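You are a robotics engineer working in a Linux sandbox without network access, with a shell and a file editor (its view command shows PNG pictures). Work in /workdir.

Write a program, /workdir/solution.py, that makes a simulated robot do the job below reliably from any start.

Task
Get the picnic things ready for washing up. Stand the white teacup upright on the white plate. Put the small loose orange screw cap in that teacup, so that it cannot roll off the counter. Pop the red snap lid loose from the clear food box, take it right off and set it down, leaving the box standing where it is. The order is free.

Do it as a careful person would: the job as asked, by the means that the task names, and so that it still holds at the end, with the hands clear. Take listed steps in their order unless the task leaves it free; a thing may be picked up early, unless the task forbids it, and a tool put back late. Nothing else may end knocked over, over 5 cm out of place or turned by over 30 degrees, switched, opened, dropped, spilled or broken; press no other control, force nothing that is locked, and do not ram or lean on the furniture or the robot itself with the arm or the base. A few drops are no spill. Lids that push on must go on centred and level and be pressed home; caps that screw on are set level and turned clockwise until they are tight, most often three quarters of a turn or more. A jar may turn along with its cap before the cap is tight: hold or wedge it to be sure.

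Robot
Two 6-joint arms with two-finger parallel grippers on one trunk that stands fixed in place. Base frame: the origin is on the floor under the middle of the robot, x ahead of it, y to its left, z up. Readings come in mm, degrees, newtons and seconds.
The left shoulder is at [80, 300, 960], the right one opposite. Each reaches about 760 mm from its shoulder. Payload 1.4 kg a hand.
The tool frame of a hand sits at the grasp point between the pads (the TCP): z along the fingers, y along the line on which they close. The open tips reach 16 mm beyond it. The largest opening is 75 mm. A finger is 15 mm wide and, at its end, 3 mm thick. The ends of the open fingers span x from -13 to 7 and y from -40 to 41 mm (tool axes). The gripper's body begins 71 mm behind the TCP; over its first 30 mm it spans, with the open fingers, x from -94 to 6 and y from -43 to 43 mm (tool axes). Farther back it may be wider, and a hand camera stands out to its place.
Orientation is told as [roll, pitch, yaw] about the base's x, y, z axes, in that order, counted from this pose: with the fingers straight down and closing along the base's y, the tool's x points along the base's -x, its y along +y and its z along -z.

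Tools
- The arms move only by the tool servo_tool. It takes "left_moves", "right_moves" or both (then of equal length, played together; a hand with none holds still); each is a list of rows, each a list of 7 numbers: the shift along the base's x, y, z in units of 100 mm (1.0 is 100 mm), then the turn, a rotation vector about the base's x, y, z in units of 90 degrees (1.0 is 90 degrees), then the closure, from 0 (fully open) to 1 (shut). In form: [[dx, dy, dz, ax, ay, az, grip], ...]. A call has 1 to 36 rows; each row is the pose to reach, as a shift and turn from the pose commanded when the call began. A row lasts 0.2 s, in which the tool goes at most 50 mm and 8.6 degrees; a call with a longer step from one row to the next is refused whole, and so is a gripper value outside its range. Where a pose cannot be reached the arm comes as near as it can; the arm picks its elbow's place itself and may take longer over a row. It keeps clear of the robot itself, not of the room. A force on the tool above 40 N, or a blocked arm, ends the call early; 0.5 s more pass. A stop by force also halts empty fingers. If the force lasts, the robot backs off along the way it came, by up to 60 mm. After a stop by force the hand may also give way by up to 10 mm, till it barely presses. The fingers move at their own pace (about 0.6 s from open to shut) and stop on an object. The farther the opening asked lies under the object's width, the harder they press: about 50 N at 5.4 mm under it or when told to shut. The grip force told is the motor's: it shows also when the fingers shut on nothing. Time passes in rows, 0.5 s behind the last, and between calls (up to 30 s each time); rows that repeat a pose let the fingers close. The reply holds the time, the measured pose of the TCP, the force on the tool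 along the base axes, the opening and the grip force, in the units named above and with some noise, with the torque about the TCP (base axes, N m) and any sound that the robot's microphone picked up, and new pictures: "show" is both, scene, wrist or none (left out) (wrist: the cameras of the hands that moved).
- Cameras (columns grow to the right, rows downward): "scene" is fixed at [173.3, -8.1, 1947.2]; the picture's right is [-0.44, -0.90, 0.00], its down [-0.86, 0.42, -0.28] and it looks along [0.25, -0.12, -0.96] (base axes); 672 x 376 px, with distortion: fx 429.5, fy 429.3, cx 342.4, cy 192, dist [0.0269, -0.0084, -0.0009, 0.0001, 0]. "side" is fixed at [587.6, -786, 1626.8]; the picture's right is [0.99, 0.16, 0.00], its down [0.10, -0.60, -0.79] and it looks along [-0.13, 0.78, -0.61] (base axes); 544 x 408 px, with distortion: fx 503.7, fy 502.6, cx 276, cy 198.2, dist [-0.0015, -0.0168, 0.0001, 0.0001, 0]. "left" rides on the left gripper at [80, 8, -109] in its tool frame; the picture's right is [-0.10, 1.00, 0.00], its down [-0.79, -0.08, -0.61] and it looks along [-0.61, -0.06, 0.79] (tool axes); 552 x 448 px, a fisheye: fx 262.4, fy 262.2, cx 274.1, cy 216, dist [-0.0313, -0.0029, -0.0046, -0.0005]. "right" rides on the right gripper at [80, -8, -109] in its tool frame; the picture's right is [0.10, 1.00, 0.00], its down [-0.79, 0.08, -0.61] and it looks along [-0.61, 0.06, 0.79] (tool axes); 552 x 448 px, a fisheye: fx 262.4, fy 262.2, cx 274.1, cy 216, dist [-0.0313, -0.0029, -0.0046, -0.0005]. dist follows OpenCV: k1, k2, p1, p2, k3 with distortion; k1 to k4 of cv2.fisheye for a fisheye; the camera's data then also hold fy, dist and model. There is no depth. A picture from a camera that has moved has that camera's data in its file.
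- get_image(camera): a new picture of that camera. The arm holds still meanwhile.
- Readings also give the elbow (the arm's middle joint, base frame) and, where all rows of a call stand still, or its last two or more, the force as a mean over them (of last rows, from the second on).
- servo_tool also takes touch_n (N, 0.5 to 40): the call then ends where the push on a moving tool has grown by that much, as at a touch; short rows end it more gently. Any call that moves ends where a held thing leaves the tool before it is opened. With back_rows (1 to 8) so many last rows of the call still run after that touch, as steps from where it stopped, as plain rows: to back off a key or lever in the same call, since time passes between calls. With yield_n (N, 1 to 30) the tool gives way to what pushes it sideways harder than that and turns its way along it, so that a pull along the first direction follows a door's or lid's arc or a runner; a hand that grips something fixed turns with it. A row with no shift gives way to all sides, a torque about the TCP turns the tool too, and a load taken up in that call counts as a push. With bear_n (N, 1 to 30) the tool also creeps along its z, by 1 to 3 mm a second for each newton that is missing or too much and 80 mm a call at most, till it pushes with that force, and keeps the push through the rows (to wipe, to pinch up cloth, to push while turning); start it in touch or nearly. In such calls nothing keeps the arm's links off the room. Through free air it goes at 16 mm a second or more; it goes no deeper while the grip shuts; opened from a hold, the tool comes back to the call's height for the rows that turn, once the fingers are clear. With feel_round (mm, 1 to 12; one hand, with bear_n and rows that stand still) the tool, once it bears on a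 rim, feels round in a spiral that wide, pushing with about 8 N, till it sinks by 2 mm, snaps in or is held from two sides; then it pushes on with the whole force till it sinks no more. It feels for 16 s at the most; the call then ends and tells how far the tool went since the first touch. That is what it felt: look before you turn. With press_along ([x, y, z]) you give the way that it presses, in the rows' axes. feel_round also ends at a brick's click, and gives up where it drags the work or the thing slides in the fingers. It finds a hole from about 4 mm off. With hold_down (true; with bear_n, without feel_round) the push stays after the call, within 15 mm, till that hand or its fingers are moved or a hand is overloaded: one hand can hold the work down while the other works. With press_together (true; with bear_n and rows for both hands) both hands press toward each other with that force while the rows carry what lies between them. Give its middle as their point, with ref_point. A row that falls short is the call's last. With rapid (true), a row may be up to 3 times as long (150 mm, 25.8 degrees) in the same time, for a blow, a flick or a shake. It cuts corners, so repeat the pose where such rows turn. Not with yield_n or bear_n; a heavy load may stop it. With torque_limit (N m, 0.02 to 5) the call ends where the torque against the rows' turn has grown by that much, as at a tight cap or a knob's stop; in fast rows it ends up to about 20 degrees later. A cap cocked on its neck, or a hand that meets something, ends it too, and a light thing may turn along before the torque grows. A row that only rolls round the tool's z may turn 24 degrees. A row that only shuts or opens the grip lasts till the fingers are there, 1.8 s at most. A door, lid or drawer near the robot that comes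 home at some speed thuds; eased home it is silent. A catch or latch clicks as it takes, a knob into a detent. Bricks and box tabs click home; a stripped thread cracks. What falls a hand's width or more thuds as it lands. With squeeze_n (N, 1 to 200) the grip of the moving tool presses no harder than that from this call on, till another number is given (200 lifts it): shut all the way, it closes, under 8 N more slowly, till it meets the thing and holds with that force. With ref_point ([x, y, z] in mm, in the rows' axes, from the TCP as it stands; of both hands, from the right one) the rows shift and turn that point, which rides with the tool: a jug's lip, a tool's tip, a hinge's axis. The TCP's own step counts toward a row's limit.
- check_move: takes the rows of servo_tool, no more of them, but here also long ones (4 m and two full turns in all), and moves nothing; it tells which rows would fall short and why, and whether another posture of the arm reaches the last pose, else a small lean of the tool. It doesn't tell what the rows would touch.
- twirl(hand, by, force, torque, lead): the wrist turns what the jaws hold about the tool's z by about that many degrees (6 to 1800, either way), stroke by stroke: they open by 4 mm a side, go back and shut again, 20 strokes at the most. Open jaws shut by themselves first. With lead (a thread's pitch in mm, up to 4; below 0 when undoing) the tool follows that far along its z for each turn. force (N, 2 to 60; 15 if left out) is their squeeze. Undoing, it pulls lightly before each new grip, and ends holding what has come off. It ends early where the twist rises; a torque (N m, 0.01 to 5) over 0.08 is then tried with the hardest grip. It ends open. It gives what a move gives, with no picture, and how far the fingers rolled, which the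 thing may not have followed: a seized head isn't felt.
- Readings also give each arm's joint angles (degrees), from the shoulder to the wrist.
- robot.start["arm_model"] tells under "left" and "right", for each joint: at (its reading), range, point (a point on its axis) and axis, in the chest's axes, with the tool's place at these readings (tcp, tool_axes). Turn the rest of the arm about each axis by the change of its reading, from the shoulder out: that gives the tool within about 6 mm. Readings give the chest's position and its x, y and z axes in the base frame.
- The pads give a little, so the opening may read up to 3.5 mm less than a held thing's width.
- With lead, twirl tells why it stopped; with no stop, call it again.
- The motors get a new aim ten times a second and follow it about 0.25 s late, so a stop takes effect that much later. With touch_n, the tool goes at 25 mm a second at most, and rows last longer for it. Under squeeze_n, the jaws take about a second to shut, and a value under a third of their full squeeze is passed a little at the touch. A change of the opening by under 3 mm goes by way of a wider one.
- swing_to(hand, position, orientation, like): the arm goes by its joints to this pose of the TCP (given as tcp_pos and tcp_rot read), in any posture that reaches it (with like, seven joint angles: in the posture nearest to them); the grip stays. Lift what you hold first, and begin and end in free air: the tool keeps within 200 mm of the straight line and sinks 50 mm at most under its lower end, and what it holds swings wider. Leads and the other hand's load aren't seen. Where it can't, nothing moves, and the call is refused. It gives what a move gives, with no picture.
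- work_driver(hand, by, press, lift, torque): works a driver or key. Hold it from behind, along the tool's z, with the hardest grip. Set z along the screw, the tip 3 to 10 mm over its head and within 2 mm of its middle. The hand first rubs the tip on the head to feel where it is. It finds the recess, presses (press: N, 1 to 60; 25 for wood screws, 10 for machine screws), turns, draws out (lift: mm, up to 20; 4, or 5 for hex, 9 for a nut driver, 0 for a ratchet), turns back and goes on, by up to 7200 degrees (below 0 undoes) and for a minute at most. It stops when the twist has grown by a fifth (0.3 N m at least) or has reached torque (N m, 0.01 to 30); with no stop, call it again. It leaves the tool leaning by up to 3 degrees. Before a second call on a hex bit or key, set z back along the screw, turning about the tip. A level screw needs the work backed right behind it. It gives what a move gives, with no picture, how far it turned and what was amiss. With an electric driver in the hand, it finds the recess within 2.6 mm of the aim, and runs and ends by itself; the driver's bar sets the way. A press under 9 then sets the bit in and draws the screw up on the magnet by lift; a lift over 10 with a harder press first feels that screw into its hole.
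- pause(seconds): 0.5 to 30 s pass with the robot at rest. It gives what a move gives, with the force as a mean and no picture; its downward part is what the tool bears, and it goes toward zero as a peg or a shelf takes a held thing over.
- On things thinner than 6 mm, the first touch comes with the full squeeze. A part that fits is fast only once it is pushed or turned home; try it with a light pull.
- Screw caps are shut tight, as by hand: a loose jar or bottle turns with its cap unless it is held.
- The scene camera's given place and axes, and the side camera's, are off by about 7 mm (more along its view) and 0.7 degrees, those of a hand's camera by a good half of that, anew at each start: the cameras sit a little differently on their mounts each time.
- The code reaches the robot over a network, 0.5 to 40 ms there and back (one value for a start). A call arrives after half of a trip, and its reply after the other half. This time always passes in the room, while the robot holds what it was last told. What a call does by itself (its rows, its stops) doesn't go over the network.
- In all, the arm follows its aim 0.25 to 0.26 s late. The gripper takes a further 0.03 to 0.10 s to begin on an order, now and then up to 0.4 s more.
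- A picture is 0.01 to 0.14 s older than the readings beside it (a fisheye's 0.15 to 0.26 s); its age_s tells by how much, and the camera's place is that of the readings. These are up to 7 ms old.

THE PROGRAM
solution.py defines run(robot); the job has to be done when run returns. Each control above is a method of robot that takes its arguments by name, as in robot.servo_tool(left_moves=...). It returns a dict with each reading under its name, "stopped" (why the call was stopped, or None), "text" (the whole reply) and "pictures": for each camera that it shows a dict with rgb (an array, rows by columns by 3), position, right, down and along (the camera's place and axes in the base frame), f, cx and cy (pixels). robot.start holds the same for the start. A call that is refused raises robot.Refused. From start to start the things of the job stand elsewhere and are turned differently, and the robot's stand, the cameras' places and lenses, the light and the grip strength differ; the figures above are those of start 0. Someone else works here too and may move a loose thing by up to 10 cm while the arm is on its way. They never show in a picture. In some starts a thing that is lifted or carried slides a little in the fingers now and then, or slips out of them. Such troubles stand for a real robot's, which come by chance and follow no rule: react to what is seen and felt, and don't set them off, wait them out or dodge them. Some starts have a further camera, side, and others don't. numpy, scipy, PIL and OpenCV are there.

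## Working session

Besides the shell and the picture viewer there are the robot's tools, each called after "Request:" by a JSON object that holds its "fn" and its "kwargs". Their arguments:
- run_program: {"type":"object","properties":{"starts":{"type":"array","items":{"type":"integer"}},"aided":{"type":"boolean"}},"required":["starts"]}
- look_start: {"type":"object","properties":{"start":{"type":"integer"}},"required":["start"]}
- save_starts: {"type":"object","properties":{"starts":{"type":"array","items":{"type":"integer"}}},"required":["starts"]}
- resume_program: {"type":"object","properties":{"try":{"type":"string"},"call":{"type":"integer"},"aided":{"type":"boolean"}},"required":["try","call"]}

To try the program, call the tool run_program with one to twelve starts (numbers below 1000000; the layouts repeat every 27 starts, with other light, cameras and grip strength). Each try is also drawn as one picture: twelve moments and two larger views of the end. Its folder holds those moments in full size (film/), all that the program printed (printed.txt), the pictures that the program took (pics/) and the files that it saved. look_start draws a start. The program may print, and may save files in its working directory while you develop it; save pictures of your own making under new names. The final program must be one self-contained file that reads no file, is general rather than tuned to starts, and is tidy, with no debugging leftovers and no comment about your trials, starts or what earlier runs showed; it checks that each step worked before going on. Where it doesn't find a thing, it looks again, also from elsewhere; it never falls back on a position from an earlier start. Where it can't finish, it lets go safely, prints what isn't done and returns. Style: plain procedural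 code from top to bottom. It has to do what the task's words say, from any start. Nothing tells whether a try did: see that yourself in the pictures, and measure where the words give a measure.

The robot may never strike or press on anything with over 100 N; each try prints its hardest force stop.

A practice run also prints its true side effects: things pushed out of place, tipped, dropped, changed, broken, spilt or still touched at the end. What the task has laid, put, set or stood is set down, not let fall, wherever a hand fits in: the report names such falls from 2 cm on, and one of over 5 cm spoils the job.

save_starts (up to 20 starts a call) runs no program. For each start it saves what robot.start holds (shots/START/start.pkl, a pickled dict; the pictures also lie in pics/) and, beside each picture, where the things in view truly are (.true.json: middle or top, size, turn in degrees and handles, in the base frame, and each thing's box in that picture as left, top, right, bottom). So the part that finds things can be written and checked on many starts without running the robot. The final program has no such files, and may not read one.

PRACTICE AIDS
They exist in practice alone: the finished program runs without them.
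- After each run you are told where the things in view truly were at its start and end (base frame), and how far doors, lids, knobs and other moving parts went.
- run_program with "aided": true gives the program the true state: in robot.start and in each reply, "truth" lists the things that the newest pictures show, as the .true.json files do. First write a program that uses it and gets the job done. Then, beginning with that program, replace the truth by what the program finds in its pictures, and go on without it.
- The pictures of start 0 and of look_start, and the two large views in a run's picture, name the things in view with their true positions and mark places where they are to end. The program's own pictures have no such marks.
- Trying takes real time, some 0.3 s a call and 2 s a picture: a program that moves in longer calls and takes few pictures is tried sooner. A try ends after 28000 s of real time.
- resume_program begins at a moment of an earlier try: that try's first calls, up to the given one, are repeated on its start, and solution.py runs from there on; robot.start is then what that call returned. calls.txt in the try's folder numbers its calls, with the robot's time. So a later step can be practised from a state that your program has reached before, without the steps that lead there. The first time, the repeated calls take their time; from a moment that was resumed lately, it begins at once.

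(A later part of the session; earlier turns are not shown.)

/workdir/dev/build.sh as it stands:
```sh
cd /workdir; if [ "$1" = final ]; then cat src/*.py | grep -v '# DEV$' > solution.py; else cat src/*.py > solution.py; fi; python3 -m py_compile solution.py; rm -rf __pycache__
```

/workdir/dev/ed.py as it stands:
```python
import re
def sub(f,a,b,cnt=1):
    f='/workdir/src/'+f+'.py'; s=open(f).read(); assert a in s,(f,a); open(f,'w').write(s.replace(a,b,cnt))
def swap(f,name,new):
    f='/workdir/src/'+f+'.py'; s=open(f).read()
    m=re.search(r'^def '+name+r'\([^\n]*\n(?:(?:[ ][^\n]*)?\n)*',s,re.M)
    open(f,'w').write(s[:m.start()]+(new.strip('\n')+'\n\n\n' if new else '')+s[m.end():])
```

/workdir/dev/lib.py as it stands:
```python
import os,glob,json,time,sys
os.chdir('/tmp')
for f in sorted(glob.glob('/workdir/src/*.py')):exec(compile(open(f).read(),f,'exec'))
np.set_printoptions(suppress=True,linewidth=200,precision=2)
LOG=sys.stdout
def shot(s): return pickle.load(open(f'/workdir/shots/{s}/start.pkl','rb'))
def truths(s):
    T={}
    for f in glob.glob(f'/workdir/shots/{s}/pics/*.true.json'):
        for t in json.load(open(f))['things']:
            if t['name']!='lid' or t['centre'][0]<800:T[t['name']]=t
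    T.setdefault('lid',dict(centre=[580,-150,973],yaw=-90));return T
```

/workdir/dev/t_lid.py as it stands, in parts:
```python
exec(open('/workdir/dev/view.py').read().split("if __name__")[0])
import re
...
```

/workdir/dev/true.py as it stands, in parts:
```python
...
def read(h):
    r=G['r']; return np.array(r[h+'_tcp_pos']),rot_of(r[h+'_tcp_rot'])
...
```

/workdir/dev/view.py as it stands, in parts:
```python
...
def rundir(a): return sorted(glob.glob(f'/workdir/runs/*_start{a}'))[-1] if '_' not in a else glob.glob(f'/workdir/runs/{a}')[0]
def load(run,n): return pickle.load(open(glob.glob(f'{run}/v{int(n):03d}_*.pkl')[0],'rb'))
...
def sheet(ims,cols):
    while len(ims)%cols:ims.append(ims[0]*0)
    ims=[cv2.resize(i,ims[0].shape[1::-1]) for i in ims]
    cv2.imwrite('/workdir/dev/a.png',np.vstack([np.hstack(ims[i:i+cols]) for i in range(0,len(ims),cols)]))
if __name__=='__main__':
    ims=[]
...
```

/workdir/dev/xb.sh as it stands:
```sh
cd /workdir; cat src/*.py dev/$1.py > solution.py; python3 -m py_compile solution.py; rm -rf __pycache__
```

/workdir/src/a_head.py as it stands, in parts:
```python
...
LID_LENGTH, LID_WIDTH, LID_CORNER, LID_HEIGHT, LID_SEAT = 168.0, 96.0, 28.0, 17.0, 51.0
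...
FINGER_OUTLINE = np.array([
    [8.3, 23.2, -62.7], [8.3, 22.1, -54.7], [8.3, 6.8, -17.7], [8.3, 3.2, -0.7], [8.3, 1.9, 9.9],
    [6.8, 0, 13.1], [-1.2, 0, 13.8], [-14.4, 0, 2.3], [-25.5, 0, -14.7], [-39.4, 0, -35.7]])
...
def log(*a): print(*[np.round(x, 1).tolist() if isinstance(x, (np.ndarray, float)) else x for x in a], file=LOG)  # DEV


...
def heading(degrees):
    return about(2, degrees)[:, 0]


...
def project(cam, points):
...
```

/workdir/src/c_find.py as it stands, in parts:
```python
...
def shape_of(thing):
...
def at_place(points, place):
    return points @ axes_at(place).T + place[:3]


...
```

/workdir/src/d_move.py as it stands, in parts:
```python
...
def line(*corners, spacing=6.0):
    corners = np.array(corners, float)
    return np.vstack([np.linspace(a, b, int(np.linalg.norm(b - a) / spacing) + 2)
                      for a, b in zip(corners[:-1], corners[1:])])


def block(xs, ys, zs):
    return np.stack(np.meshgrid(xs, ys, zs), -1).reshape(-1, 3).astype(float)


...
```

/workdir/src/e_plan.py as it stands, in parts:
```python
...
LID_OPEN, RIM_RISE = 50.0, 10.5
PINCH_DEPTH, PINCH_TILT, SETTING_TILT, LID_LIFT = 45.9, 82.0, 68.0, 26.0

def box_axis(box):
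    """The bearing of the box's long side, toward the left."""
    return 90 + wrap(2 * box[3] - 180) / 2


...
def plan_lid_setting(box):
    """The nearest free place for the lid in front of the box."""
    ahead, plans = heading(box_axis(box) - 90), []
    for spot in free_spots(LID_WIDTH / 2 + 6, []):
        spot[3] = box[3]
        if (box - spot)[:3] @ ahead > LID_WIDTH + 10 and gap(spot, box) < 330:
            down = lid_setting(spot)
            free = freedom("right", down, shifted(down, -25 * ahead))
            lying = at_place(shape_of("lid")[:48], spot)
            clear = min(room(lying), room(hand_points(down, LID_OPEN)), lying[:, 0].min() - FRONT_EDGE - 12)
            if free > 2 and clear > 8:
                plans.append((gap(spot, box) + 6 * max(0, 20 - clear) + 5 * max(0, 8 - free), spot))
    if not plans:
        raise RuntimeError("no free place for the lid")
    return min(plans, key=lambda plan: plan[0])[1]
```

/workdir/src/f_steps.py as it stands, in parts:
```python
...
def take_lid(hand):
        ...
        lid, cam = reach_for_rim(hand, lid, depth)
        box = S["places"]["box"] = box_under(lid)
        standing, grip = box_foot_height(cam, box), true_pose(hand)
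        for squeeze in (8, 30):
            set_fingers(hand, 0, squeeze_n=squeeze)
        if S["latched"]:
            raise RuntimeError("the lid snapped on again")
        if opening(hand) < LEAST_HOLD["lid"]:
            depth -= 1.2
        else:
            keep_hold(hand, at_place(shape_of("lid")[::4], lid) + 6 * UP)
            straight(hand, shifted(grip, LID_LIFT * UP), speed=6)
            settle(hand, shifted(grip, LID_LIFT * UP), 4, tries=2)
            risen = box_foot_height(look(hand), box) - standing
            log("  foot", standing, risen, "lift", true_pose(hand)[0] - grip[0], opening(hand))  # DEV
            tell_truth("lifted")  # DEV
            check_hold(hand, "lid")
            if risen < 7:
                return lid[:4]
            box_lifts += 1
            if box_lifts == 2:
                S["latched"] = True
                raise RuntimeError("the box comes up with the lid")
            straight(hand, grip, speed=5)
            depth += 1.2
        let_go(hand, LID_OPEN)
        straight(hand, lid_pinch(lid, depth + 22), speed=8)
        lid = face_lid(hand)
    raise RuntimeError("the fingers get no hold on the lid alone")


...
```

```bash
cd /workdir; for s in 25 3 7 2; do echo == $s; sed -n '/^POP/,$p' runs/047_start$s/log.txt | grep "POPPED\|riding\|TRUE check\|rim\|foot\|TROUBLE\|heard\|TRUE lifted\|REFOUND" | sed 's/\.0\([],  ]\)/\1/g' | cut -c1-150; done
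```

```text
== 25
      r t 27.3 [566.4, -311.8, 945.9] open 67.9 F [-0.8, -1.9, -1.2]  heard: pop
  POPPED 5 False 67.9 [0.2, 0.7, 10.9]
  riding [578.7, -244.9, 968.8, 88.3, -0.1, -0.4]
  TRUE check box [580, -246, 944] -91 0 lid [580, -246, 975] -92 0
  riding [578, -245.5, 965.9, 88, 0.2, 0.6]
  TRUE check box [580, -246, 944] -91 0 lid [580, -246, 975] -92 0
  rim [578.4, -245.3, 966.3, 87.8] 93.1 miss [-18.6, -1.3, -0.2]
  rim [578.2, -245.4, 966.3, 88.7] 91.7 miss [-3.2, 1.2, 0.5]
  rim [577.6, -244.7, 966.5, 89.2] 93.1 miss [1, 0.8, -1]
  rim [577.1, -244.8, 966.5, 89.4] 91.7 miss [0.1, -0.8, 0.5]
  riding [577.8, -245.6, 966.4, 88, 0.1, 0.5]
  TRUE check box [580, -246, 944] -91 0 lid [580, -246, 975] -92 0
  rim [579.4, -245.6, 965.5, 87.5] 97.2 miss [-19.3, -0.3, 1.4]
  rim [578.6, -245.3, 966.2, 88.2] 93.1 miss [-3.3, 0.8, -0.8]
  rim [578.4, -245, 966.3, 88.5] 93.1 miss [0.1, 0.5, -0.3]
  riding [579.7, -245.3, 966.6, 88.2, 0.1, 0.4]
  TRUE check box [582, -246, 944] -92 0 lid [583, -246, 975] -92 0
  rim [580.2, -244.8, 966.4, 88.4] 94.4 miss [-18.1, -0.3, 1.5]
  rim [580.4, -245.1, 966.2, 88.8] 90.3 miss [-3.7, 3, -0.8]
  rim [579.7, -244.6, 966.5, 89.5] 91.7 miss [1, 0.6, -2.4]
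  rim [579.4, -244.7, 966.5, 89.6] 91.7 miss [-0.3, -0.7, 0.1]
  riding [582.3, -245.3, 966.1, 89, 0.1, 0.6]
  TRUE check box [585, -246, 944] -91 0 lid [585, -246, 975] -91 0
  rim [581.9, -244.4, 966.5, 89.5] 90.3 miss [-17.4, 1.4, 2.4]
  rim [582.7, -244.9, 966.3, 89.7] 91.7 miss [-4.2, 4, 3.2]
  rim [581.9, -244, 966.5, 90.3] 91.7 miss [0.3, -1.5, -0.4]
  foot 6 -2 lift [-0.1, -0.2, 25.2] 16.0
  TRUE lifted box [584, -247, 944] -91 0 lid [587, -246, 1004] -91 8
== 3
      r t 30.8 [567.6, -265.2, 955] open 68.5 F [-5.7, 0.9, -1.7]  heard: pop
  POPPED 6 False 68.4 [1.8, 0.6, 11]
  riding [581, -198.7, 969.8, 87.4, 1, -1.5]
  TRUE check box [581, -196, 944] -93 0 lid [581, -195, 975] -93 0
  riding [580, -196.5, 966.8, 87.3, -0, 0.4]
  TRUE check box [581, -196, 944] -93 0 lid [581, -195, 975] -93 0
  rim [580.5, -196.2, 966.7, 87.4] 93.1 miss [-18.4, -1.4, -2.9]
  rim [580.3, -196.8, 966.8, 88.1] 94.4 miss [-4.3, 2.5, -3.8]
  rim [579.8, -195.7, 966.9, 88.2] 91.7 miss [0.1, -2.1, 0.1]
  riding [582.1, -196.6, 967, 87.9, -0, 0.3]
  TRUE check box [583, -195, 944] -92 0 lid [583, -195, 975] -92 0
  rim [583, -197, 966.6, 87.7] 94.4 miss [-18.9, 3.6, 1.4]
  rim [583.5, -197, 966.5, 88.1] 93.1 miss [-4.1, 2.3, 0.2]
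  rim [582.9, -196.5, 966.5, 88.4] 93.1 miss [0.3, -0.1, -0.8]
  foot 5 -1 lift [-0.6, 0.4, 24.4] 15.8
  TRUE lifted box [583, -195, 944] -92 0 lid [585, -195, 1003] -92 7
== 7
      r t 33.5 [569.7, -313.4, 950.1] open 67 F [-0.9, 0, 0.8]  heard: pop
  POPPED 9 False 66.2 [7.2, 1, 12.4]
  riding [585.5, -245.2, 968.7, 91.2, 1.1, 0]
  TRUE check box [584, -243, 944] -89 0 lid [585, -243, 975] -89 0
  riding [585.3, -243.8, 967, 91.5, 0.1, 0.4]
  TRUE check box [584, -243, 944] -89 0 lid [585, -243, 975] -89 0
  rim [586.1, -243.5, 966.5, 90.7] 93.1 miss [-19.4, -2.7, -0.7]
  rim [585.3, -243.1, 966.6, 92.1] 93.1 miss [-3.7, 2.6, -1.2]
  rim [585, -243.3, 966.8, 92] 90.3 miss [0.6, 0.8, -0.3]
  riding [588.3, -244, 966.6, 91.8, 0, 0.3]
  TRUE check box [587, -243, 944] -88 0 lid [587, -243, 975] -88 0
  rim [588.3, -243.1, 966.6, 91.6] 91.7 miss [-18.1, -3.1, -0]
  rim [588.3, -243.4, 966.5, 92.2] 90.3 miss [-4, -0.3, 1.1]
  rim [587.3, -243.3, 966.8, 92.7] 91.7 miss [1, 2.5, 0]
  rim [587.7, -242.8, 966.9, 92.3] 90.3 miss [-0.7, -1.6, 0.3]
  foot 5 -1 lift [0, -1.1, 24.2] 15.5
  TRUE lifted box [587, -243, 944] -88 0 lid [588, -243, 1006] -88 5
== 2
      r t 30 [571.9, -216, 953.7] open 68.3 F [-6.9, 0.7, -0.6]  heard: pop
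  POPPED 7 False 68.4 [1.4, 2, 10.3]
  riding [582.5, -150.2, 969.7, 91.5, 1, -0]
  TRUE check box [583, -146, 944] -89 0 lid [582, -146, 975] -88 0
  riding [582.9, -148, 967.2, 92, -0.2, 0]
  TRUE check box [583, -146, 944] -89 0 lid [582, -146, 975] -88 0
  rim [583.8, -148.8, 966.6, 92.2] 87.5 miss [-20, 5.1, 1]
  rim [582.7, -147.4, 966.9, 92.5] 88.9 miss [-1.6, -0.6, 2.8]
  rim [582.1, -146.6, 967.2, 92.3] 88.9 miss [0.6, -2.3, -0.5]
  foot 6 -2 lift [0.5, -0.1, 27.6] 15.8
  TRUE lifted box [580, -147, 944] -89 0 lid [584, -146, 1006] -89 8
```

```bash
cd /workdir; sed -n '/POPPED/,/foot/p' runs/047_start25/log.txt | grep -v "^    try\|^    guess\|  look \|picture\|check\|riding\|travel" | sed 's/\.0\([],  ]\)/\1/g' | cut -c1-110 | head -64; for r in runs/046_start{6,9,13,16,22}; do echo $r; sed -n '/POPPED/,/foot/p' $r/log.txt | grep "rim\|foot" | cut -c1-100; done
```

```text
  POPPED 5 False 67.9 [0.2, 0.7, 10.9]
      r t 31.7 [567.1, -311, 955.4] open 75.4 F [0.5, -1.6, -0.8]  
      r t 35.9 [544.2, -363.3, 1001.6] open 75.4 F [4.4, -1.8, 0.6]  
      r t 40.9 [480, -246.1, 1027.8] open 50 F [0.1, -0.5, 2.2]  
      r t 41.8 [480.6, -246.1, 1025.4] open 50 F [-0.7, 0.4, 1.3]  
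      r t 43.8 [500.8, -246.6, 986.1] open 50 F [0.5, 0, 2.4]  
  rim [578.4, -245.3, 966.3, 87.8] 93.1 miss [-18.6, -1.3, -0.2]
      r t 45.5 [515.4, -246.4, 987.7] open 50 F [-2.2, -0.3, -0.4]  
  rim [578.2, -245.4, 966.3, 88.7] 91.7 miss [-3.2, 1.2, 0.5]
      r t 46.9 [519.2, -246.3, 986.5] open 50 F [-3.3, 0.5, 1]  
      r t 47.8 [519.4, -246.6, 986.8] open 50 F [-1, 0.8, -2.8]  
    settled 0.7 after 1
  rim [577.6, -244.7, 966.5, 89.2] 93.1 miss [1, 0.8, -1]
      r t 49.1 [518.7, -246.3, 989.4] open 50 F [2.9, 0.5, -1.1]  
      r t 50.1 [517.8, -246.9, 987.3] open 50 F [2.6, 0, -0.7]  
    settled 0.4 after 1
  rim [577.1, -244.8, 966.5, 89.4] 91.7 miss [0.1, -0.8, 0.5]
      r t 55.2 [517.5, -248.4, 987] open 0 F [2.3, 1, -1.7]  
      r t 57.1 [517.5, -248.4, 987] open 0 F [1.1, 0.7, -1.4]  
      r t 58.5 [517.5, -248.6, 987] open 49.9 F [1.8, -0.1, -1.2]  
      r t 60.2 [497.1, -247.1, 984.8] open 49.9 F [2.9, -0.3, -1.8]  
      r t 61.5 [478.4, -245.8, 1024.4] open 49.9 F [-0.4, 0.1, -6.6]  
      r t 63.7 [500.8, -244.2, 987.6] open 49.9 F [0.3, -0.5, 2.3]  
  rim [579.4, -245.6, 965.5, 87.5] 97.2 miss [-19.3, -0.3, 1.4]
      r t 65.7 [517.5, -246.2, 986] open 49.9 F [-3, -0.4, 1]  
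  rim [578.6, -245.3, 966.2, 88.2] 93.1 miss [-3.3, 0.8, -0.8]
      r t 67.3 [521.9, -244.8, 986.4] open 49.9 F [-1.9, 0.2, 0]  
      r t 68.2 [521, -245.5, 987.7] open 49.9 F [3.6, 0.3, -2.3]  
      r t 69.1 [521, -246.6, 987.8] open 49.9 F [2.6, 1, -0.1]  
      r t 70 [520.6, -246.5, 987.3] open 49.9 F [2.9, 0.8, 0.3]  
    settled 0.3 after 3
  rim [578.4, -245, 966.3, 88.5] 93.1 miss [0.1, 0.5, -0.3]
      r t 75 [519.9, -246.4, 986.5] open 0 F [2.5, 1, -0.7]  
      r t 76.9 [519.7, -246.5, 986.1] open 0 F [2.6, 1, -0.8]  
      r t 78.4 [519.6, -246.7, 986.3] open 49.7 F [3, -0.4, -0.9]  
      r t 80.1 [500, -245.6, 986.8] open 49.7 F [3.3, -0.2, -1.1]  
      r t 81.5 [480.9, -245.5, 1026.6] open 49.7 F [-0.5, -1.6, -2.1]  
      r t 83.6 [504.9, -246.7, 988.4] open 49.7 F [-0.3, 0.7, 1.8]  
  rim [580.2, -244.8, 966.4, 88.4] 94.4 miss [-18.1, -0.3, 1.5]
      r t 85.3 [519.4, -244.7, 985] open 49.7 F [-5, 0.7, 2.8]  
  rim [580.4, -245.1, 966.2, 88.8] 90.3 miss [-3.7, 3, -0.8]
      r t 86.9 [524.2, -245.7, 986.6] open 49.7 F [-3.6, 0.2, 0.9]  
      r t 87.8 [523.9, -246.6, 986.6] open 49.7 F [3.8, 0.8, -1.9]  
    settled 0.7 after 1
  rim [579.7, -244.6, 966.5, 89.5] 91.7 miss [1, 0.6, -2.4]
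      r t 89.3 [522.6, -248, 987.1] open 49.7 F [2.6, 1.2, -2]  
      r t 90.2 [522.5, -247.1, 987.5] open 49.7 F [1.7, 0.4, -2.8]  
    settled 0.4 after 1
  rim [579.4, -244.7, 966.5, 89.6] 91.7 miss [-0.3, -0.7, 0.1]
      r t 95.2 [522.2, -248.5, 988.5] open 0 F [-0.6, -0.4, -3]  
      r t 97.1 [522.3, -248.5, 988.7] open 0 F [-0.6, 0.2, -2.5]  
      r t 98.6 [522.3, -248.8, 988.8] open 49.6 F [0.8, -0.4, -2.2]  
      r t 100.3 [501.7, -247.3, 984.7] open 49.6 F [3.1, 0.4, -1.2]  
      r t 101.8 [479.9, -248.2, 1024.6] open 49.6 F [0.7, 0.1, 0.3]  
      r t 104 [508.8, -245, 989.6] open 49.6 F [0.2, 0, 1.1]  
  rim [581.9, -244.4, 966.5, 89.5] 90.3 miss [-17.4, 1.4, 2.4]
      r t 105.8 [522.6, -244.7, 990.5] open 49.6 F [-3.4, 0.5, 0.4]  
  rim [582.7, -244.9, 966.3, 89.7] 91.7 miss [-4.2, 4, 3.2]
      r t 107.6 [527.5, -246.3, 987.2] open 49.6 F [-3.1, 1, 1.2]  
      r t 108.5 [527.2, -247.9, 985.2] open 49.6 F [3.1, 0.9, -0.6]  
      r t 109.4 [526.6, -247.5, 986.8] open 49.6 F [0.6, -0.6, -3.1]  
    settled 0.6 after 2
  rim [581.9, -244, 966.5, 90.3] 91.7 miss [0.3, -1.5, -0.4]
      r t 114 [526.4, -249.1, 986.9] open 16.5 F [2.1, 0, -0.4]  
runs/046_start6
  rim [590.4, -289.1, 966.8, 89.1] 87.5 miss [-16.8, -0.5, 0.6]
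  rim [590.1, -288.8, 967.1, 89.7] 87.5 miss [-5.2, 0.6, 0.6]
  rim [590.6, -289.4, 966.8, 89.2] 88.9 miss [-0.6, 1.1, -0.6]
  foot 6 -2 lift [-1.3, -1.1, 25.6] 16.1
runs/046_start9
  rim [578.9, -238.4, 966.5, 93.5] 86.1 miss [-13.5, -0.3, 2.5]
  rim [579.9, -238.1, 966.3, 93.7] 90.3 miss [-5.4, 1.0, 0.1]
  rim [579.4, -238.4, 966.5, 93.8] 88.9 miss [-0.2, 1.7, -0.4]
  foot 5 -2 lift [0.2, 0.1, 27.2] 15.9
runs/046_start13
  rim [584.1, -140.5, 966.3, 91.1] 93.1 miss [-14.9, 1.2, -0.3]
  rim [583.4, -140.8, 966.5, 92.1] 88.9 miss [-3.9, 3.4, -0.1]
  rim [583.1, -140.3, 966.9, 93.2] 87.5 miss [0.6, 0.5, -1.2]
  rim [585.5, -140.9, 966.4, 91.9] 87.5 miss [-18.8, -2.5, -0.6]
  rim [585.9, -140.2, 966.4, 92.1] 90.3 miss [-4.9, 1.1, -0.6]
  rim [585.4, -140.7, 966.4, 92.4] 91.7 miss [0.2, 1.9, -2.1]
  foot 5 -1 lift [-0.3, 0.1, 26.5] 15.8
runs/046_start16
  rim [573.1, -349.1, 966.9, 86.9] 88.9 miss [-13.6, -2.2, -0.4]
  rim [574.9, -351.3, 966.3, 87.4] 87.5 miss [-4.6, 3.5, 0.6]
  rim [574.2, -351.7, 966.7, 88.2] 87.5 miss [0.0, 2.5, -0.9]
  foot 4 0 lift [-0.7, 0.1, 21.8] 15.8
runs/046_start22
  rim [571.5, -248.7, 966.8, 92.0] 91.7 miss [-16.3, 0.3, 0.1]
  rim [572.0, -249.0, 966.8, 91.9] 91.7 miss [-5.0, 1.1, -0.7]
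  rim [572.2, -249.1, 966.8, 91.8] 91.7 miss [-0.6, 0.8, -0.6]
  foot 6 -1 lift [-2.0, 0.7, 23.8] 16.0
```

```bash
cd /workdir; grep "picture\|rim" runs/047_start25/log.txt | tr '\n' ' ' | sed 's/rim [^m]*miss/rim/g' | cut -c1-900; cat > /tmp/v.py <<'EOF'
exec(open('/workdir/dev/view.py').read().split("if __name__")[0])
ims=[]
for spec in sys.argv[1].split('+'):
    a,ns=spec.split(':')
    for n in ns.split(','):
        d=load(rundir(a),n);c=d['cam'];sc=4
        im=cv2.resize(c['rgb'][:,:,::-1],None,fx=sc,fy=sc,interpolation=cv2.INTER_CUBIC)
        im=np.clip(255*(im/255.)**0.7,0,255).astype(np.uint8)
        P,R=d['pose']['right']
        for side in (1,-1):
            pts=(FINGER_OUTLINE+[0,25,0])*[1,side,1]
            for u in project(c,line(*pts,spacing=2)@R.T+P):cv2.circle(im,tuple(((u+.5)*sc).astype(int)),1,(0,255,0),-1)
        im=im[140*sc:260*sc,200*sc:360*sc][::-1,::-1].copy();cv2.putText(im,f'{a}:{n}',(3,14),0,.5,(0,255,255),1);ims.append(im)
sheet(ims,2)
EOF
grep "picture\|rim" runs/047_start2/log.txt | tr '\n' ' ' | sed 's/rim [^m]*miss/rim/g' | cut -c1-500
```

```text
    picture 1 scene     picture 2 right     picture 3 right     picture 4 right     picture 5 right     picture 6 right   rim [-18.6, -1.3, -0.2]     picture 7 right   rim [-3.2, 1.2, 0.5]     picture 8 right   rim [1.0, 0.8, -1.0]     picture 9 right   rim [0.1, -0.8, 0.5]     picture 10 right     picture 11 right   rim [-19.3, -0.3, 1.4]     picture 12 right   rim [-3.3, 0.8, -0.8]     picture 13 right   rim [0.1, 0.5, -0.3]     picture 14 right     picture 15 right   rim [-18.1, -0.3, 1.5]     picture 16 right   rim [-3.7, 3.0, -0.8]     picture 17 right   rim [1.0, 0.6, -2.4]     picture 18 right   rim [-0.3, -0.7, 0.1]     picture 19 right     picture 20 right   rim [-17.4, 1.4, 2.4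]     picture 21 right   rim [-4.2, 4.0, 3.2]     picture 22 right   rim [0.3, -1.5, -0.4]     picture 23 right     picture 24 right     picture 25 right     picture 26 scene 
    picture 1 scene     picture 2 right     picture 3 right     picture 4 right     picture 5 right     picture 6 right   rim [-20.0, 5.1, 1.0]     picture 7 right   rim [-1.6, -0.6, 2.8]     picture 8 right   rim [0.6, -2.3, -0.5]     picture 9 right     picture 10 right     picture 11 right     picture 12 scene 
```

```bash
cd /workdir; python3 /tmp/v.py "047*_start25:9,18,22+047*_start2:8"
```

```text
(no output)
```

View /workdir/dev/a.png

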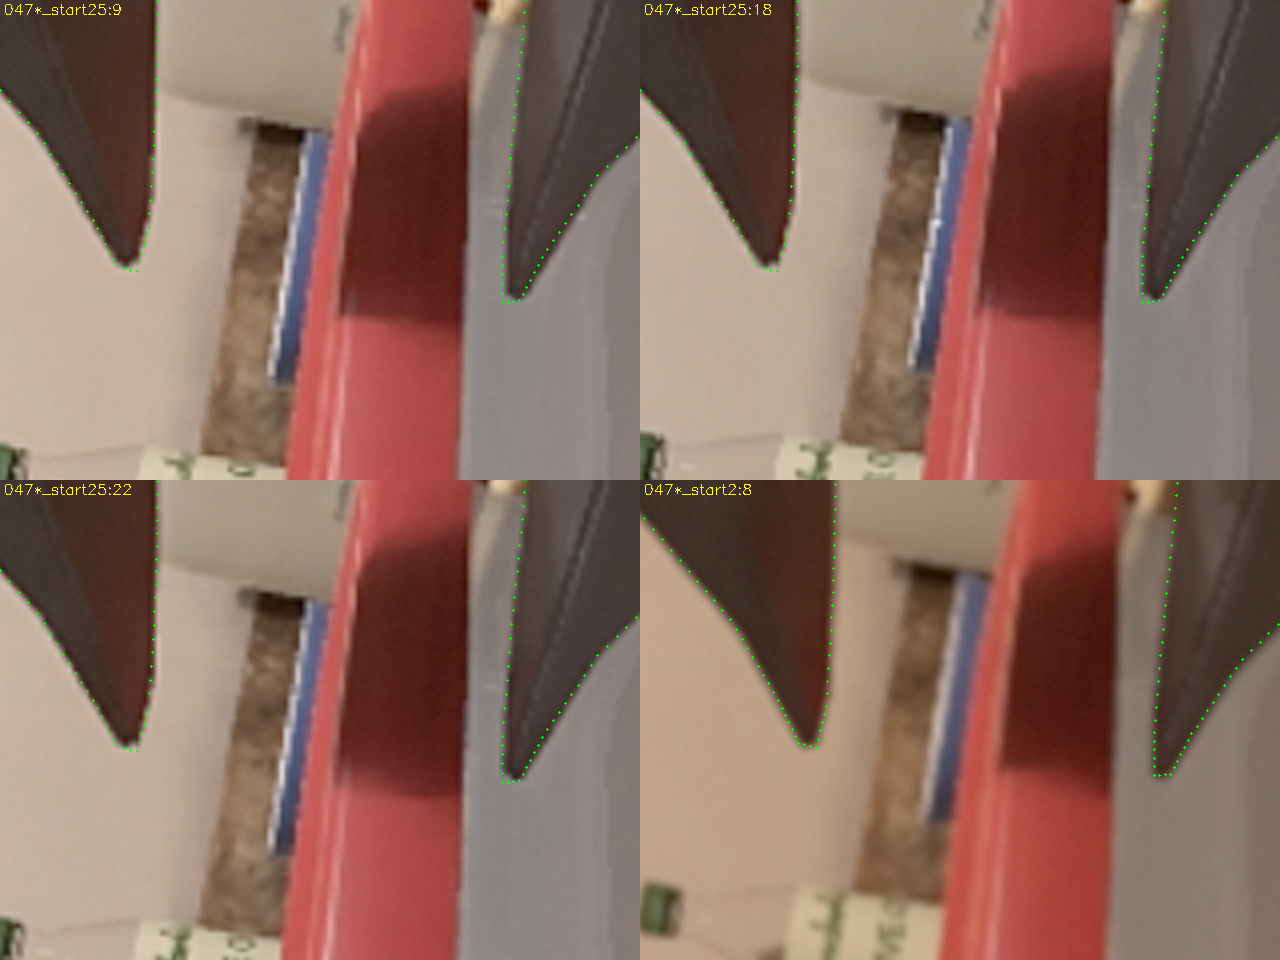

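```bash
cd /workdir; cat > dev/x5.py <<'EOF'
JOBS = {"lid": JOBS["lid"]}
MOST_TRIES = 3
PINCH_DEPTH = 42.9
EOF
sh dev/xb.sh x5; cat > dev/lidev.sh <<'EOF'
cd /workdir; for s in "$@"; do R=$(ls -d runs/*_start$s|tail -1); echo == $R; sed -n '/^POP/,$p' $R/log.txt | grep "POPPED\|rim\|foot\|TROUBLE\|heard\|TRUE lifted\|REFOUND\|open 0.0 " | grep -v "miss \[-[0-9][0-9]\|miss \[-[3-9]" | sed 's/\.0\([],  ]\)/\1/g; s/.*heard/heard/; s/.*open 0 .*/SHUT/; s/rim .*miss/rim/' | cut -c1-100 | tr '\n' ';'; echo; done
EOF
```

```text
(no output)
```

Request:
{"fn": "run_program", "kwargs": {"starts": [2,6,16,22], "aided": true}}

```text
start 2: the program ran to its end; ended at 82 s after 51 calls; force stops 0; side effects: none; picture: runs/048_start2/film.png
truly, at the start (base frame, mm): teacup middle [500.0, 328.0, 945.0], turned 72.0 degrees; side plate middle [620.0, 90.0, 924.0], turned -90.0 degrees; orange bottle cap middle [479.0, -137.0, 922.0], turned 24.0 degrees; food box middle [580.0, -150.0, 944.0], turned -90.0 degrees; blue snack bag middle [482.0, 706.0, 940.0], turned 166.0 degrees
truly, at the end (base frame, mm): teacup middle [500.0, 328.0, 945.0], turned 72.0 degrees; side plate middle [620.0, 90.0, 924.0], turned -90.0 degrees; orange bottle cap middle [479.0, -137.0, 922.0], turned 24.0 degrees; food box middle [583.0, -147.0, 944.0], turned -89.0 degrees; lid middle [473.0, -257.0, 927.0], turned -88.0 degrees; blue snack bag middle [482.0, 706.0, 940.0], turned 166.0 degrees
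truly, parts that move: kitchen scale tare button slides from 0 (shut) to 2 (open) mm: -0 at the start, -0 to -0 on the way, -0 at the end; kettle switch turns from 0 (shut) to 14 (open) degrees: 0 at the start, 0 to 0 on the way, 0 at the end; toaster cancel button slides from 0 (shut) to 2 (open) mm: -0 at the start, -0 to -0 on the way, -0 at the end; toaster browning dial turns from 0 (shut) to 250 (open) degrees: 100 at the start, 100 to 100 on the way, 100 at the end; kettle lid turns from 0 (shut) to 82 (open) degrees: -0 at the start, -0 to -0 on the way, -0 at the end

start 6: the program ran to its end; ended at 87 s after 57 calls; force stops 0; side effects: none; picture: runs/048_start6/film.png
truly, at the start (base frame, mm): teacup middle [476.0, 152.0, 945.0], turned 160.0 degrees; side plate middle [639.0, -99.0, 924.0], turned 179.0 degrees; orange bottle cap middle [497.0, -252.0, 922.0], turned -13.0 degrees; food box middle [580.0, -300.0, 944.0], turned -90.0 degrees; blue snack bag middle [482.0, 556.0, 940.0], turned 166.0 degrees; lid middle [580.0, -300.0, 973.0], turned -90.0 degrees; towel drawer middle [629.0, 349.0, 783.0], slid to -0.0 (shut 0.0, open 450.0)
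truly, at the end (base frame, mm): teacup middle [476.0, 152.0, 945.0], turned 160.0 degrees; side plate middle [639.0, -99.0, 924.0], turned 179.0 degrees; orange bottle cap middle [497.0, -252.0, 922.0], turned -13.0 degrees; food box middle [592.0, -294.0, 944.0], turned -90.0 degrees; lid middle [463.0, -371.0, 927.0], turned -91.0 degrees; blue snack bag middle [482.0, 556.0, 940.0], turned 166.0 degrees
truly, parts that move: towel drawer slides from 0 (shut) to 450 (open) mm: -0 at the start, -0 to -0 on the way, -0 at the end; kitchen scale tare button slides from 0 (shut) to 2 (open) mm: -0 at the start, -0 to -0 on the way, -0 at the end; kettle switch turns from 0 (shut) to 14 (open) degrees: 0 at the start, 0 to 0 on the way, 0 at the end; toaster cancel button slides from 0 (shut) to 2 (open) mm: -0 at the start, -0 to -0 on the way, -0 at the end; toaster browning dial turns from 0 (shut) to 250 (open) degrees: 100 at the start, 100 to 100 on the way, 100 at the end; kettle lid turns from 0 (shut) to 82 (open) degrees: -0 at the start, -0 to -0 on the way, -0 at the end

start 16: the program ran to its end; ended at 126 s after 82 calls; force stops 0; side effects: none; picture: runs/048_start16/film.png
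truly, at the start (base frame, mm): teacup middle [464.0, 68.0, 945.0], turned -178.0 degrees; side plate middle [620.0, -110.0, 924.0], turned -90.0 degrees; orange bottle cap middle [467.0, -342.0, 922.0], turned 17.0 degrees; food box middle [580.0, -350.0, 944.0], turned -90.0 degrees; blue snack bag middle [482.0, 506.0, 940.0], turned 166.0 degrees; lid middle [580.0, -350.0, 973.0], turned -90.0 degrees; towel drawer middle [629.0, 299.0, 783.0], slid to -0.0 (shut 0.0, open 450.0)
truly, at the end (base frame, mm): teacup middle [464.0, 68.0, 945.0], turned -178.0 degrees; side plate middle [620.0, -110.0, 924.0], turned -90.0 degrees; orange bottle cap middle [467.0, -342.0, 922.0], turned 17.0 degrees; food box middle [596.0, -336.0, 944.0], turned -92.0 degrees; blue snack bag middle [482.0, 506.0, 940.0], turned 166.0 degrees; lid middle [472.0, -282.0, 930.0], turned -94.0 degrees
truly, parts that move: towel drawer slides from 0 (shut) to 450 (open) mm: -0 at the start, -0 to -0 on the way, -0 at the end; kitchen scale tare button slides from 0 (shut) to 2 (open) mm: -0 at the start, -0 to -0 on the way, -0 at the end; kettle switch turns from 0 (shut) to 14 (open) degrees: 0 at the start, 0 to 0 on the way, 0 at the end; toaster cancel button slides from 0 (shut) to 2 (open) mm: -0 at the start, -0 to -0 on the way, -0 at the end; toaster browning dial turns from 0 (shut) to 250 (open) degrees: 100 at the start, 100 to 100 on the way, 100 at the end; kettle lid turns from 0 (shut) to 82 (open) degrees: -0 at the start, -0 to -0 on the way, -0 at the end
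Trouble: the lid is still on fast.

start 22: the program ran to its end; ended at 79 s after 50 calls; force stops 0; side effects: none; picture: runs/048_start22/film.png
truly, at the start (base frame, mm): teacup middle [579.0, 277.0, 945.0], turned -97.0 degrees; side plate middle [527.0, 58.0, 924.0], turned 164.0 degrees; orange bottle cap middle [573.0, -132.0, 922.0], turned -1.0 degrees; food box middle [580.0, -250.0, 944.0], turned -90.0 degrees; blue snack bag middle [482.0, 606.0, 940.0], turned 166.0 degrees; lid middle [580.0, -250.0, 973.0], turned -90.0 degrees; towel drawer middle [629.0, 399.0, 783.0], slid to -0.0 (shut 0.0, open 450.0)
truly, at the end (base frame, mm): teacup middle [579.0, 277.0, 945.0], turned -97.0 degrees; side plate middle [527.0, 58.0, 924.0], turned 164.0 degrees; orange bottle cap middle [573.0, -132.0, 922.0], turned -1.0 degrees; food box middle [582.0, -246.0, 944.0], turned -90.0 degrees; blue snack bag middle [482.0, 606.0, 940.0], turned 166.0 degrees; lid middle [468.0, -230.0, 927.0], turned -90.0 degrees
truly, parts that move: towel drawer slides from 0 (shut) to 450 (open) mm: -0 at the start, -0 to -0 on the way, -0 at the end; kitchen scale tare button slides from 0 (shut) to 2 (open) mm: -0 at the start, -0 to -0 on the way, -0 at the end; kettle switch turns from 0 (shut) to 14 (open) degrees: 0 at the start, 0 to 0 on the way, 0 at the end; toaster cancel button slides from 0 (shut) to 2 (open) mm: -0 at the start, -0 to -0 on the way, -0 at the end; kettle lid turns from 0 (shut) to 82 (open) degrees: -0 at the start, -0 to -0 on the way, -0 at the end
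```

```bash
cd /workdir; sh dev/lidev.sh 2 6 16 22
```

```text
== runs/048_start2
heard: pop;  POPPED 6 False 67.9 [1.9, 0.9, 7.3];  rim [1.3, -0.5, -0.2];  rim [-1.3, 0.7, 0.3];  foot 5 -1 lift [-0.7, -1.5, 23.2] 15.5;  TRUE lifted box [583, -147, 944] -89 0 lid [585, -147, 1002] -90 9;
== runs/048_start6
heard: pop;  POPPED 8 False 64.9 [0.7, 1.1, 7.7];  rim [-1.7, 2.2, 0.9];  rim [0.6, 1.4, 0.4];  foot 4 4 lift [-0.6, -1.8, 24.3] 15.9;  TRUE lifted box [592, -294, 944] -90 0 lid [589, -295, 1006] -93 5;
== runs/048_start16
  POPPED 6 True 65 [-0.3, 0.2, 5.3];TROUBLE the lid is still on fast;heard: pop;  POPPED 9 False 63.3 [0.1, 0.4, 8.6];  rim [-1, 2.1, -1.5];  foot 3 4 lift [0.1, 0.2, 27.4] 15.9;  TRUE lifted box [596, -336, 944] -92 0 lid [591, -336, 1009] -93 4;
== runs/048_start22
heard: pop;  POPPED 6 False 67.3 [1.1, 2, 8];  rim [0.4, 0.7, -0];  foot 5 1 lift [0.2, -0.9, 24.7] 15.8;  TRUE lifted box [582, -246, 944] -90 0 lid [584, -247, 1004] -91 7;
```

```bash
cd /workdir; cat > /tmp/e.py <<'EOF'
exec(open('dev/ed.py').read())
sub('e_plan','45.9, 82.0','44.2, 82.0')
sub('f_steps','depth -= 1.2','depth -= 1.4')
sub('f_steps','depth += 1.2','depth += 1.4')
sub('e_plan','''    ahead, plans = heading(box_axis(box) - 90), []
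''','''    ahead, plans = heading(box_axis(box) - 90), []
    underside = block(np.linspace(-0.5, 0.5, 13) * LID_LENGTH, np.linspace(-0.5, 0.5, 8) * LID_WIDTH, [0])
''')
sub('e_plan','lying = at_place(shape_of("lid")[:48], spot)','lying = at_place(underside, spot)')
EOF
python3 /tmp/e.py; sh dev/build.sh
```

```text
(no output)
```

Request:
{"fn": "run_program", "kwargs": {"starts": [35,37,38,41,42,44,45,46], "aided": true}}

```text
start 35: the program ran to its end; ended at 357 s after 210 calls; force stops 0; side effects: plate was pushed out of place; picture: runs/049_start35/film.png
truly, at the start (base frame, mm): teacup middle [558.0, 203.0, 945.0], turned -124.0 degrees; side plate middle [640.0, -42.0, 924.0], turned 173.0 degrees; orange bottle cap middle [455.0, -73.0, 922.0], turned -125.0 degrees; food box middle [580.0, -250.0, 944.0], turned -90.0 degrees; blue snack bag middle [482.0, 606.0, 940.0], turned 166.0 degrees; lid middle [580.0, -250.0, 973.0], turned -90.0 degrees; towel drawer middle [629.0, 399.0, 783.0], slid to -0.0 (shut 0.0, open 450.0)
truly, at the end (base frame, mm): teacup middle [657.0, -145.0, 951.0], turned -88.0 degrees; side plate middle [658.0, -131.0, 924.0], turned 170.0 degrees; orange bottle cap middle [664.0, -136.0, 935.0], turned -46.0 degrees; food box middle [574.0, -276.0, 944.0], turned -88.0 degrees; blue snack bag middle [482.0, 606.0, 940.0], turned 166.0 degrees; lid middle [461.0, -310.0, 927.0], turned -86.0 degrees
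truly, parts that move: towel drawer slides from 0 (shut) to 450 (open) mm: -0 at the start, -0 to -0 on the way, -0 at the end; kitchen scale tare button slides from 0 (shut) to 2 (open) mm: -0 at the start, -0 to -0 on the way, -0 at the end; kettle switch turns from 0 (shut) to 14 (open) degrees: 0 at the start, 0 to 0 on the way, 0 at the end; kettle lid turns from 0 (shut) to 82 (open) degrees: -0 at the start, -0 to -0 on the way, -0 at the end; toaster browning dial turns from 0 (shut) to 250 (open) degrees: 100 at the start, 100 to 100 on the way, 100 at the end; toaster lever slides from 0 (shut) to 76 (open) mm: -0 at the start, -0 to -0 on the way, -0 at the end; toaster cancel button slides from 0 (shut) to 2 (open) mm: -0 at the start, -0 to -0 on the way, -0 at the end
Trouble: the plate is out of reach with this grip.
Trouble: the cap is no longer where it was.
Trouble: the cap is no longer where it was.
Trouble: the cap is no longer where it was.
Trouble: the cap is no longer where it was.
Trouble: the lid is still on fast.

start 37: the program ran to its end; ended at 176 s after 103 calls; force stops 0; side effects: none; picture: runs/049_start37/film.png
truly, at the start (base frame, mm): teacup middle [535.0, 225.0, 945.0], turned 12.0 degrees; side plate middle [620.0, -10.0, 924.0], turned -90.0 degrees; orange bottle cap middle [483.0, -238.0, 922.0], turned 53.0 degrees; food box middle [580.0, -250.0, 944.0], turned -90.0 degrees; blue snack bag middle [482.0, 606.0, 940.0], turned 166.0 degrees; lid middle [580.0, -250.0, 973.0], turned -90.0 degrees; towel drawer middle [629.0, 399.0, 783.0], slid to -0.0 (shut 0.0, open 450.0)
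truly, at the end (base frame, mm): teacup middle [629.0, -18.0, 951.0], turned -27.0 degrees; side plate middle [620.0, -10.0, 924.0], turned -90.0 degrees; orange bottle cap middle [620.0, -16.0, 935.0], turned 82.0 degrees; food box middle [580.0, -246.0, 944.0], turned -90.0 degrees; blue snack bag middle [482.0, 606.0, 940.0], turned 166.0 degrees; lid middle [468.0, -255.0, 927.0], turned -90.0 degrees
truly, parts that move: towel drawer slides from 0 (shut) to 450 (open) mm: -0 at the start, -0 to -0 on the way, -0 at the end; kitchen scale tare button slides from 0 (shut) to 2 (open) mm: -0 at the start, -0 to -0 on the way, -0 at the end; kettle switch turns from 0 (shut) to 14 (open) degrees: 0 at the start, 0 to 0 on the way, 0 at the end; kettle lid turns from 0 (shut) to 82 (open) degrees: -0 at the start, -0 to -0 on the way, -0 at the end; toaster cancel button slides from 0 (shut) to 2 (open) mm: -0 at the start, -0 to -0 on the way, -0 at the end; toaster browning dial turns from 0 (shut) to 250 (open) degrees: 100 at the start, 100 to 100 on the way, 100 at the end

start 38: the program ran to its end; ended at 192 s after 110 calls; force stops 0; side effects: none; picture: runs/049_start38/film.png
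truly, at the start (base frame, mm): teacup middle [561.0, 267.0, 945.0], turned -157.0 degrees; side plate middle [620.0, 90.0, 924.0], turned -90.0 degrees; orange bottle cap middle [469.0, -92.0, 922.0], turned 110.0 degrees; food box middle [580.0, -150.0, 944.0], turned -90.0 degrees
truly, at the end (base frame, mm): teacup middle [615.0, 89.0, 951.0], turned -177.0 degrees; side plate middle [620.0, 90.0, 924.0], turned -90.0 degrees; orange bottle cap middle [633.0, 88.0, 935.0], turned 131.0 degrees; food box middle [579.0, -143.0, 944.0], turned -92.0 degrees; lid middle [460.0, -144.0, 927.0], turned -92.0 degrees
truly, parts that move: towel drawer slides from 0 (shut) to 450 (open) mm: -0 at the start, -0 to -0 on the way, -0 at the end; kettle switch turns from 0 (shut) to 14 (open) degrees: 0 at the start, 0 to 0 on the way, 0 at the end; kitchen scale tare button slides from 0 (shut) to 2 (open) mm: -0 at the start, -0 to -0 on the way, -0 at the end; kettle lid turns from 0 (shut) to 82 (open) degrees: -0 at the start, -0 to -0 on the way, -0 at the end; toaster cancel button slides from 0 (shut) to 2 (open) mm: -0 at the start, -0 to -0 on the way, -0 at the end; toaster browning dial turns from 0 (shut) to 250 (open) degrees: 100 at the start, 100 to 100 on the way, 100 at the end
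Trouble: the cup is no longer where it was.

start 41: the program ran to its end; ended at 147 s after 87 calls; force stops 0; side effects: none; picture: runs/049_start41/film.png
truly, at the start (base frame, mm): teacup middle [524.0, 295.0, 945.0], turned -22.0 degrees; side plate middle [551.0, 77.0, 924.0], turned 91.0 degrees; orange bottle cap middle [466.0, -118.0, 922.0], turned 89.0 degrees; food box middle [580.0, -200.0, 944.0], turned -90.0 degrees; blue snack bag middle [482.0, 656.0, 940.0], turned 166.0 degrees; lid middle [580.0, -200.0, 973.0], turned -90.0 degrees; towel drawer middle [629.0, 449.0, 783.0], slid to -0.0 (shut 0.0, open 450.0)
truly, at the end (base frame, mm): teacup middle [549.0, 68.0, 951.0], turned -69.0 degrees; side plate middle [551.0, 77.0, 924.0], turned 91.0 degrees; orange bottle cap middle [538.0, 82.0, 935.0], turned 80.0 degrees; food box middle [581.0, -197.0, 944.0], turned -88.0 degrees; blue snack bag middle [482.0, 656.0, 940.0], turned 166.0 degrees; lid middle [461.0, -156.0, 927.0], turned -86.0 degrees
truly, parts that move: towel drawer slides from 0 (shut) to 450 (open) mm: -0 at the start, -0 to -0 on the way, -0 at the end; kettle switch turns from 0 (shut) to 14 (open) degrees: 0 at the start, 0 to 0 on the way, 0 at the end; kitchen scale tare button slides from 0 (shut) to 2 (open) mm: -0 at the start, -0 to -0 on the way, -0 at the end; kettle lid turns from 0 (shut) to 82 (open) degrees: -0 at the start, -0 to -0 on the way, -0 at the end; toaster cancel button slides from 0 (shut) to 2 (open) mm: -0 at the start, -0 to -0 on the way, -0 at the end; toaster browning dial turns from 0 (shut) to 250 (open) degrees: 100 at the start, 100 to 100 on the way, 100 at the end

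start 42: the program ran to its end; ended at 153 s after 91 calls; force stops 0; side effects: none; picture: runs/049_start42/film.png
truly, at the start (base frame, mm): teacup middle [483.0, 258.0, 945.0], turned -30.0 degrees; side plate middle [620.0, 40.0, 924.0], turned -90.0 degrees; orange bottle cap middle [481.0, 2.0, 922.0], turned 142.0 degrees; food box middle [580.0, -200.0, 944.0], turned -90.0 degrees; blue snack bag middle [482.0, 656.0, 940.0], turned 166.0 degrees; lid middle [580.0, -200.0, 973.0], turned -90.0 degrees; towel drawer middle [629.0, 449.0, 783.0], slid to -0.0 (shut 0.0, open 450.0)
truly, at the end (base frame, mm): teacup middle [626.0, 36.0, 951.0], turned -29.0 degrees; side plate middle [620.0, 40.0, 924.0], turned -90.0 degrees; orange bottle cap middle [609.0, 43.0, 935.0], turned 176.0 degrees; food box middle [578.0, -195.0, 944.0], turned -89.0 degrees; blue snack bag middle [482.0, 656.0, 940.0], turned 166.0 degrees; lid middle [466.0, -166.0, 927.0], turned -88.0 degrees
truly, parts that move: towel drawer slides from 0 (shut) to 450 (open) mm: -0 at the start, -0 to -0 on the way, -0 at the end; kitchen scale tare button slides from 0 (shut) to 2 (open) mm: -0 at the start, -0 to -0 on the way, -0 at the end; kettle switch turns from 0 (shut) to 14 (open) degrees: 0 at the start, 0 to 0 on the way, 0 at the end; kettle lid turns from 0 (shut) to 82 (open) degrees: -0 at the start, -0 to -0 on the way, -0 at the end; toaster cancel button slides from 0 (shut) to 2 (open) mm: -0 at the start, -0 to -0 on the way, -0 at the end; toaster browning dial turns from 0 (shut) to 250 (open) degrees: 100 at the start, 100 to 100 on the way, 100 at the end

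start 44: the program ran to its end; ended at 150 s after 90 calls; force stops 0; side effects: none; picture: runs/049_start44/film.png
truly, at the start (base frame, mm): teacup middle [490.0, 219.0, 945.0], turned 107.0 degrees; side plate middle [648.0, -44.0, 924.0], turned 84.0 degrees; orange bottle cap middle [496.0, -9.0, 922.0], turned 143.0 degrees; food box middle [580.0, -250.0, 944.0], turned -90.0 degrees; blue snack bag middle [482.0, 606.0, 940.0], turned 166.0 degrees; lid middle [580.0, -250.0, 973.0], turned -90.0 degrees; towel drawer middle [629.0, 399.0, 783.0], slid to -0.0 (shut 0.0, open 450.0)
truly, at the end (base frame, mm): teacup middle [646.0, -37.0, 951.0], turned 89.0 degrees; side plate middle [648.0, -44.0, 924.0], turned 84.0 degrees; orange bottle cap middle [638.0, -47.0, 935.0], turned 144.0 degrees; food box middle [579.0, -247.0, 944.0], turned -89.0 degrees; blue snack bag middle [482.0, 606.0, 940.0], turned 166.0 degrees; lid middle [470.0, -294.0, 927.0], turned -87.0 degrees
truly, parts that move: towel drawer slides from 0 (shut) to 450 (open) mm: -0 at the start, -0 to -0 on the way, -0 at the end; kettle switch turns from 0 (shut) to 14 (open) degrees: 0 at the start, 0 to 0 on the way, 0 at the end; kettle lid turns from 0 (shut) to 82 (open) degrees: -0 at the start, -0 to -0 on the way, -0 at the end; kitchen scale tare button slides from 0 (shut) to 2 (open) mm: -0 at the start, -0 to -0 on the way, -0 at the end; toaster browning dial turns from 0 (shut) to 250 (open) degrees: 100 at the start, 100 to 100 on the way, 100 at the end; toaster cancel button slides from 0 (shut) to 2 (open) mm: -0 at the start, -0 to -0 on the way, -0 at the end

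start 45: the program ran to its end; ended at 184 s after 111 calls; force stops 0; side effects: none; picture: runs/049_start45/film.png
truly, at the start (base frame, mm): teacup middle [598.0, 205.0, 945.0], turned -32.0 degrees; side plate middle [620.0, -10.0, 924.0], turned -90.0 degrees; orange bottle cap middle [453.0, -63.0, 922.0], turned 89.0 degrees; food box middle [580.0, -250.0, 944.0], turned -90.0 degrees; blue snack bag middle [482.0, 606.0, 940.0], turned 166.0 degrees; lid middle [580.0, -250.0, 973.0], turned -90.0 degrees; towel drawer middle [629.0, 399.0, 783.0], slid to -0.0 (shut 0.0, open 450.0)
truly, at the end (base frame, mm): teacup middle [619.0, -24.0, 951.0], turned -74.0 degrees; side plate middle [620.0, -10.0, 924.0], turned -90.0 degrees; orange bottle cap middle [618.0, -21.0, 935.0], turned 78.0 degrees; food box middle [581.0, -247.0, 944.0], turned -89.0 degrees; blue snack bag middle [482.0, 606.0, 940.0], turned 166.0 degrees; lid middle [461.0, -241.0, 927.0], turned -88.0 degrees
truly, parts that move: towel drawer slides from 0 (shut) to 450 (open) mm: -0 at the start, -0 to -0 on the way, -0 at the end; kettle switch turns from 0 (shut) to 14 (open) degrees: 0 at the start, 0 to 0 on the way, 0 at the end; kitchen scale tare button slides from 0 (shut) to 2 (open) mm: -0 at the start, -0 to -0 on the way, -0 at the end; kettle lid turns from 0 (shut) to 82 (open) degrees: -0 at the start, -0 to -0 on the way, -0 at the end; toaster cancel button slides from 0 (shut) to 2 (open) mm: -0 at the start, -0 to -0 on the way, -0 at the end
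Trouble: the lid is still on fast.

start 46: the program ran to its end; ended at 153 s after 91 calls; force stops 0; side effects: none; picture: runs/049_start46/film.png
truly, at the start (base frame, mm): teacup middle [528.0, 245.0, 945.0], turned -118.0 degrees; side plate middle [640.0, -56.0, 924.0], turned 180.0 degrees; orange bottle cap middle [454.0, -73.0, 922.0], turned 60.0 degrees; food box middle [580.0, -250.0, 944.0], turned -90.0 degrees; blue snack bag middle [482.0, 606.0, 940.0], turned 166.0 degrees; lid middle [580.0, -250.0, 973.0], turned -90.0 degrees; towel drawer middle [629.0, 399.0, 783.0], slid to -0.0 (shut 0.0, open 450.0)
truly, at the end (base frame, mm): teacup middle [630.0, -61.0, 951.0], turned -118.0 degrees; side plate middle [640.0, -56.0, 924.0], turned 180.0 degrees; orange bottle cap middle [628.0, -47.0, 935.0], turned 101.0 degrees; food box middle [581.0, -241.0, 944.0], turned -93.0 degrees; blue snack bag middle [482.0, 606.0, 940.0], turned 166.0 degrees; lid middle [473.0, -200.0, 927.0], turned -92.0 degrees
truly, parts that move: towel drawer slides from 0 (shut) to 450 (open) mm: -0 at the start, -0 to -0 on the way, -0 at the end; kettle switch turns from 0 (shut) to 14 (open) degrees: 0 at the start, 0 to 0 on the way, 0 at the end; kettle lid turns from 0 (shut) to 82 (open) degrees: -0 at the start, -0 to -0 on the way, -0 at the end; kitchen scale tare button slides from 0 (shut) to 2 (open) mm: -0 at the start, -0 to -0 on the way, -0 at the end; toaster browning dial turns from 0 (shut) to 250 (open) degrees: 100 at the start, 100 to 100 on the way, 100 at the end; toaster cancel button slides from 0 (shut) to 2 (open) mm: -0 at the start, -0 to -0 on the way, -0 at the end
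```

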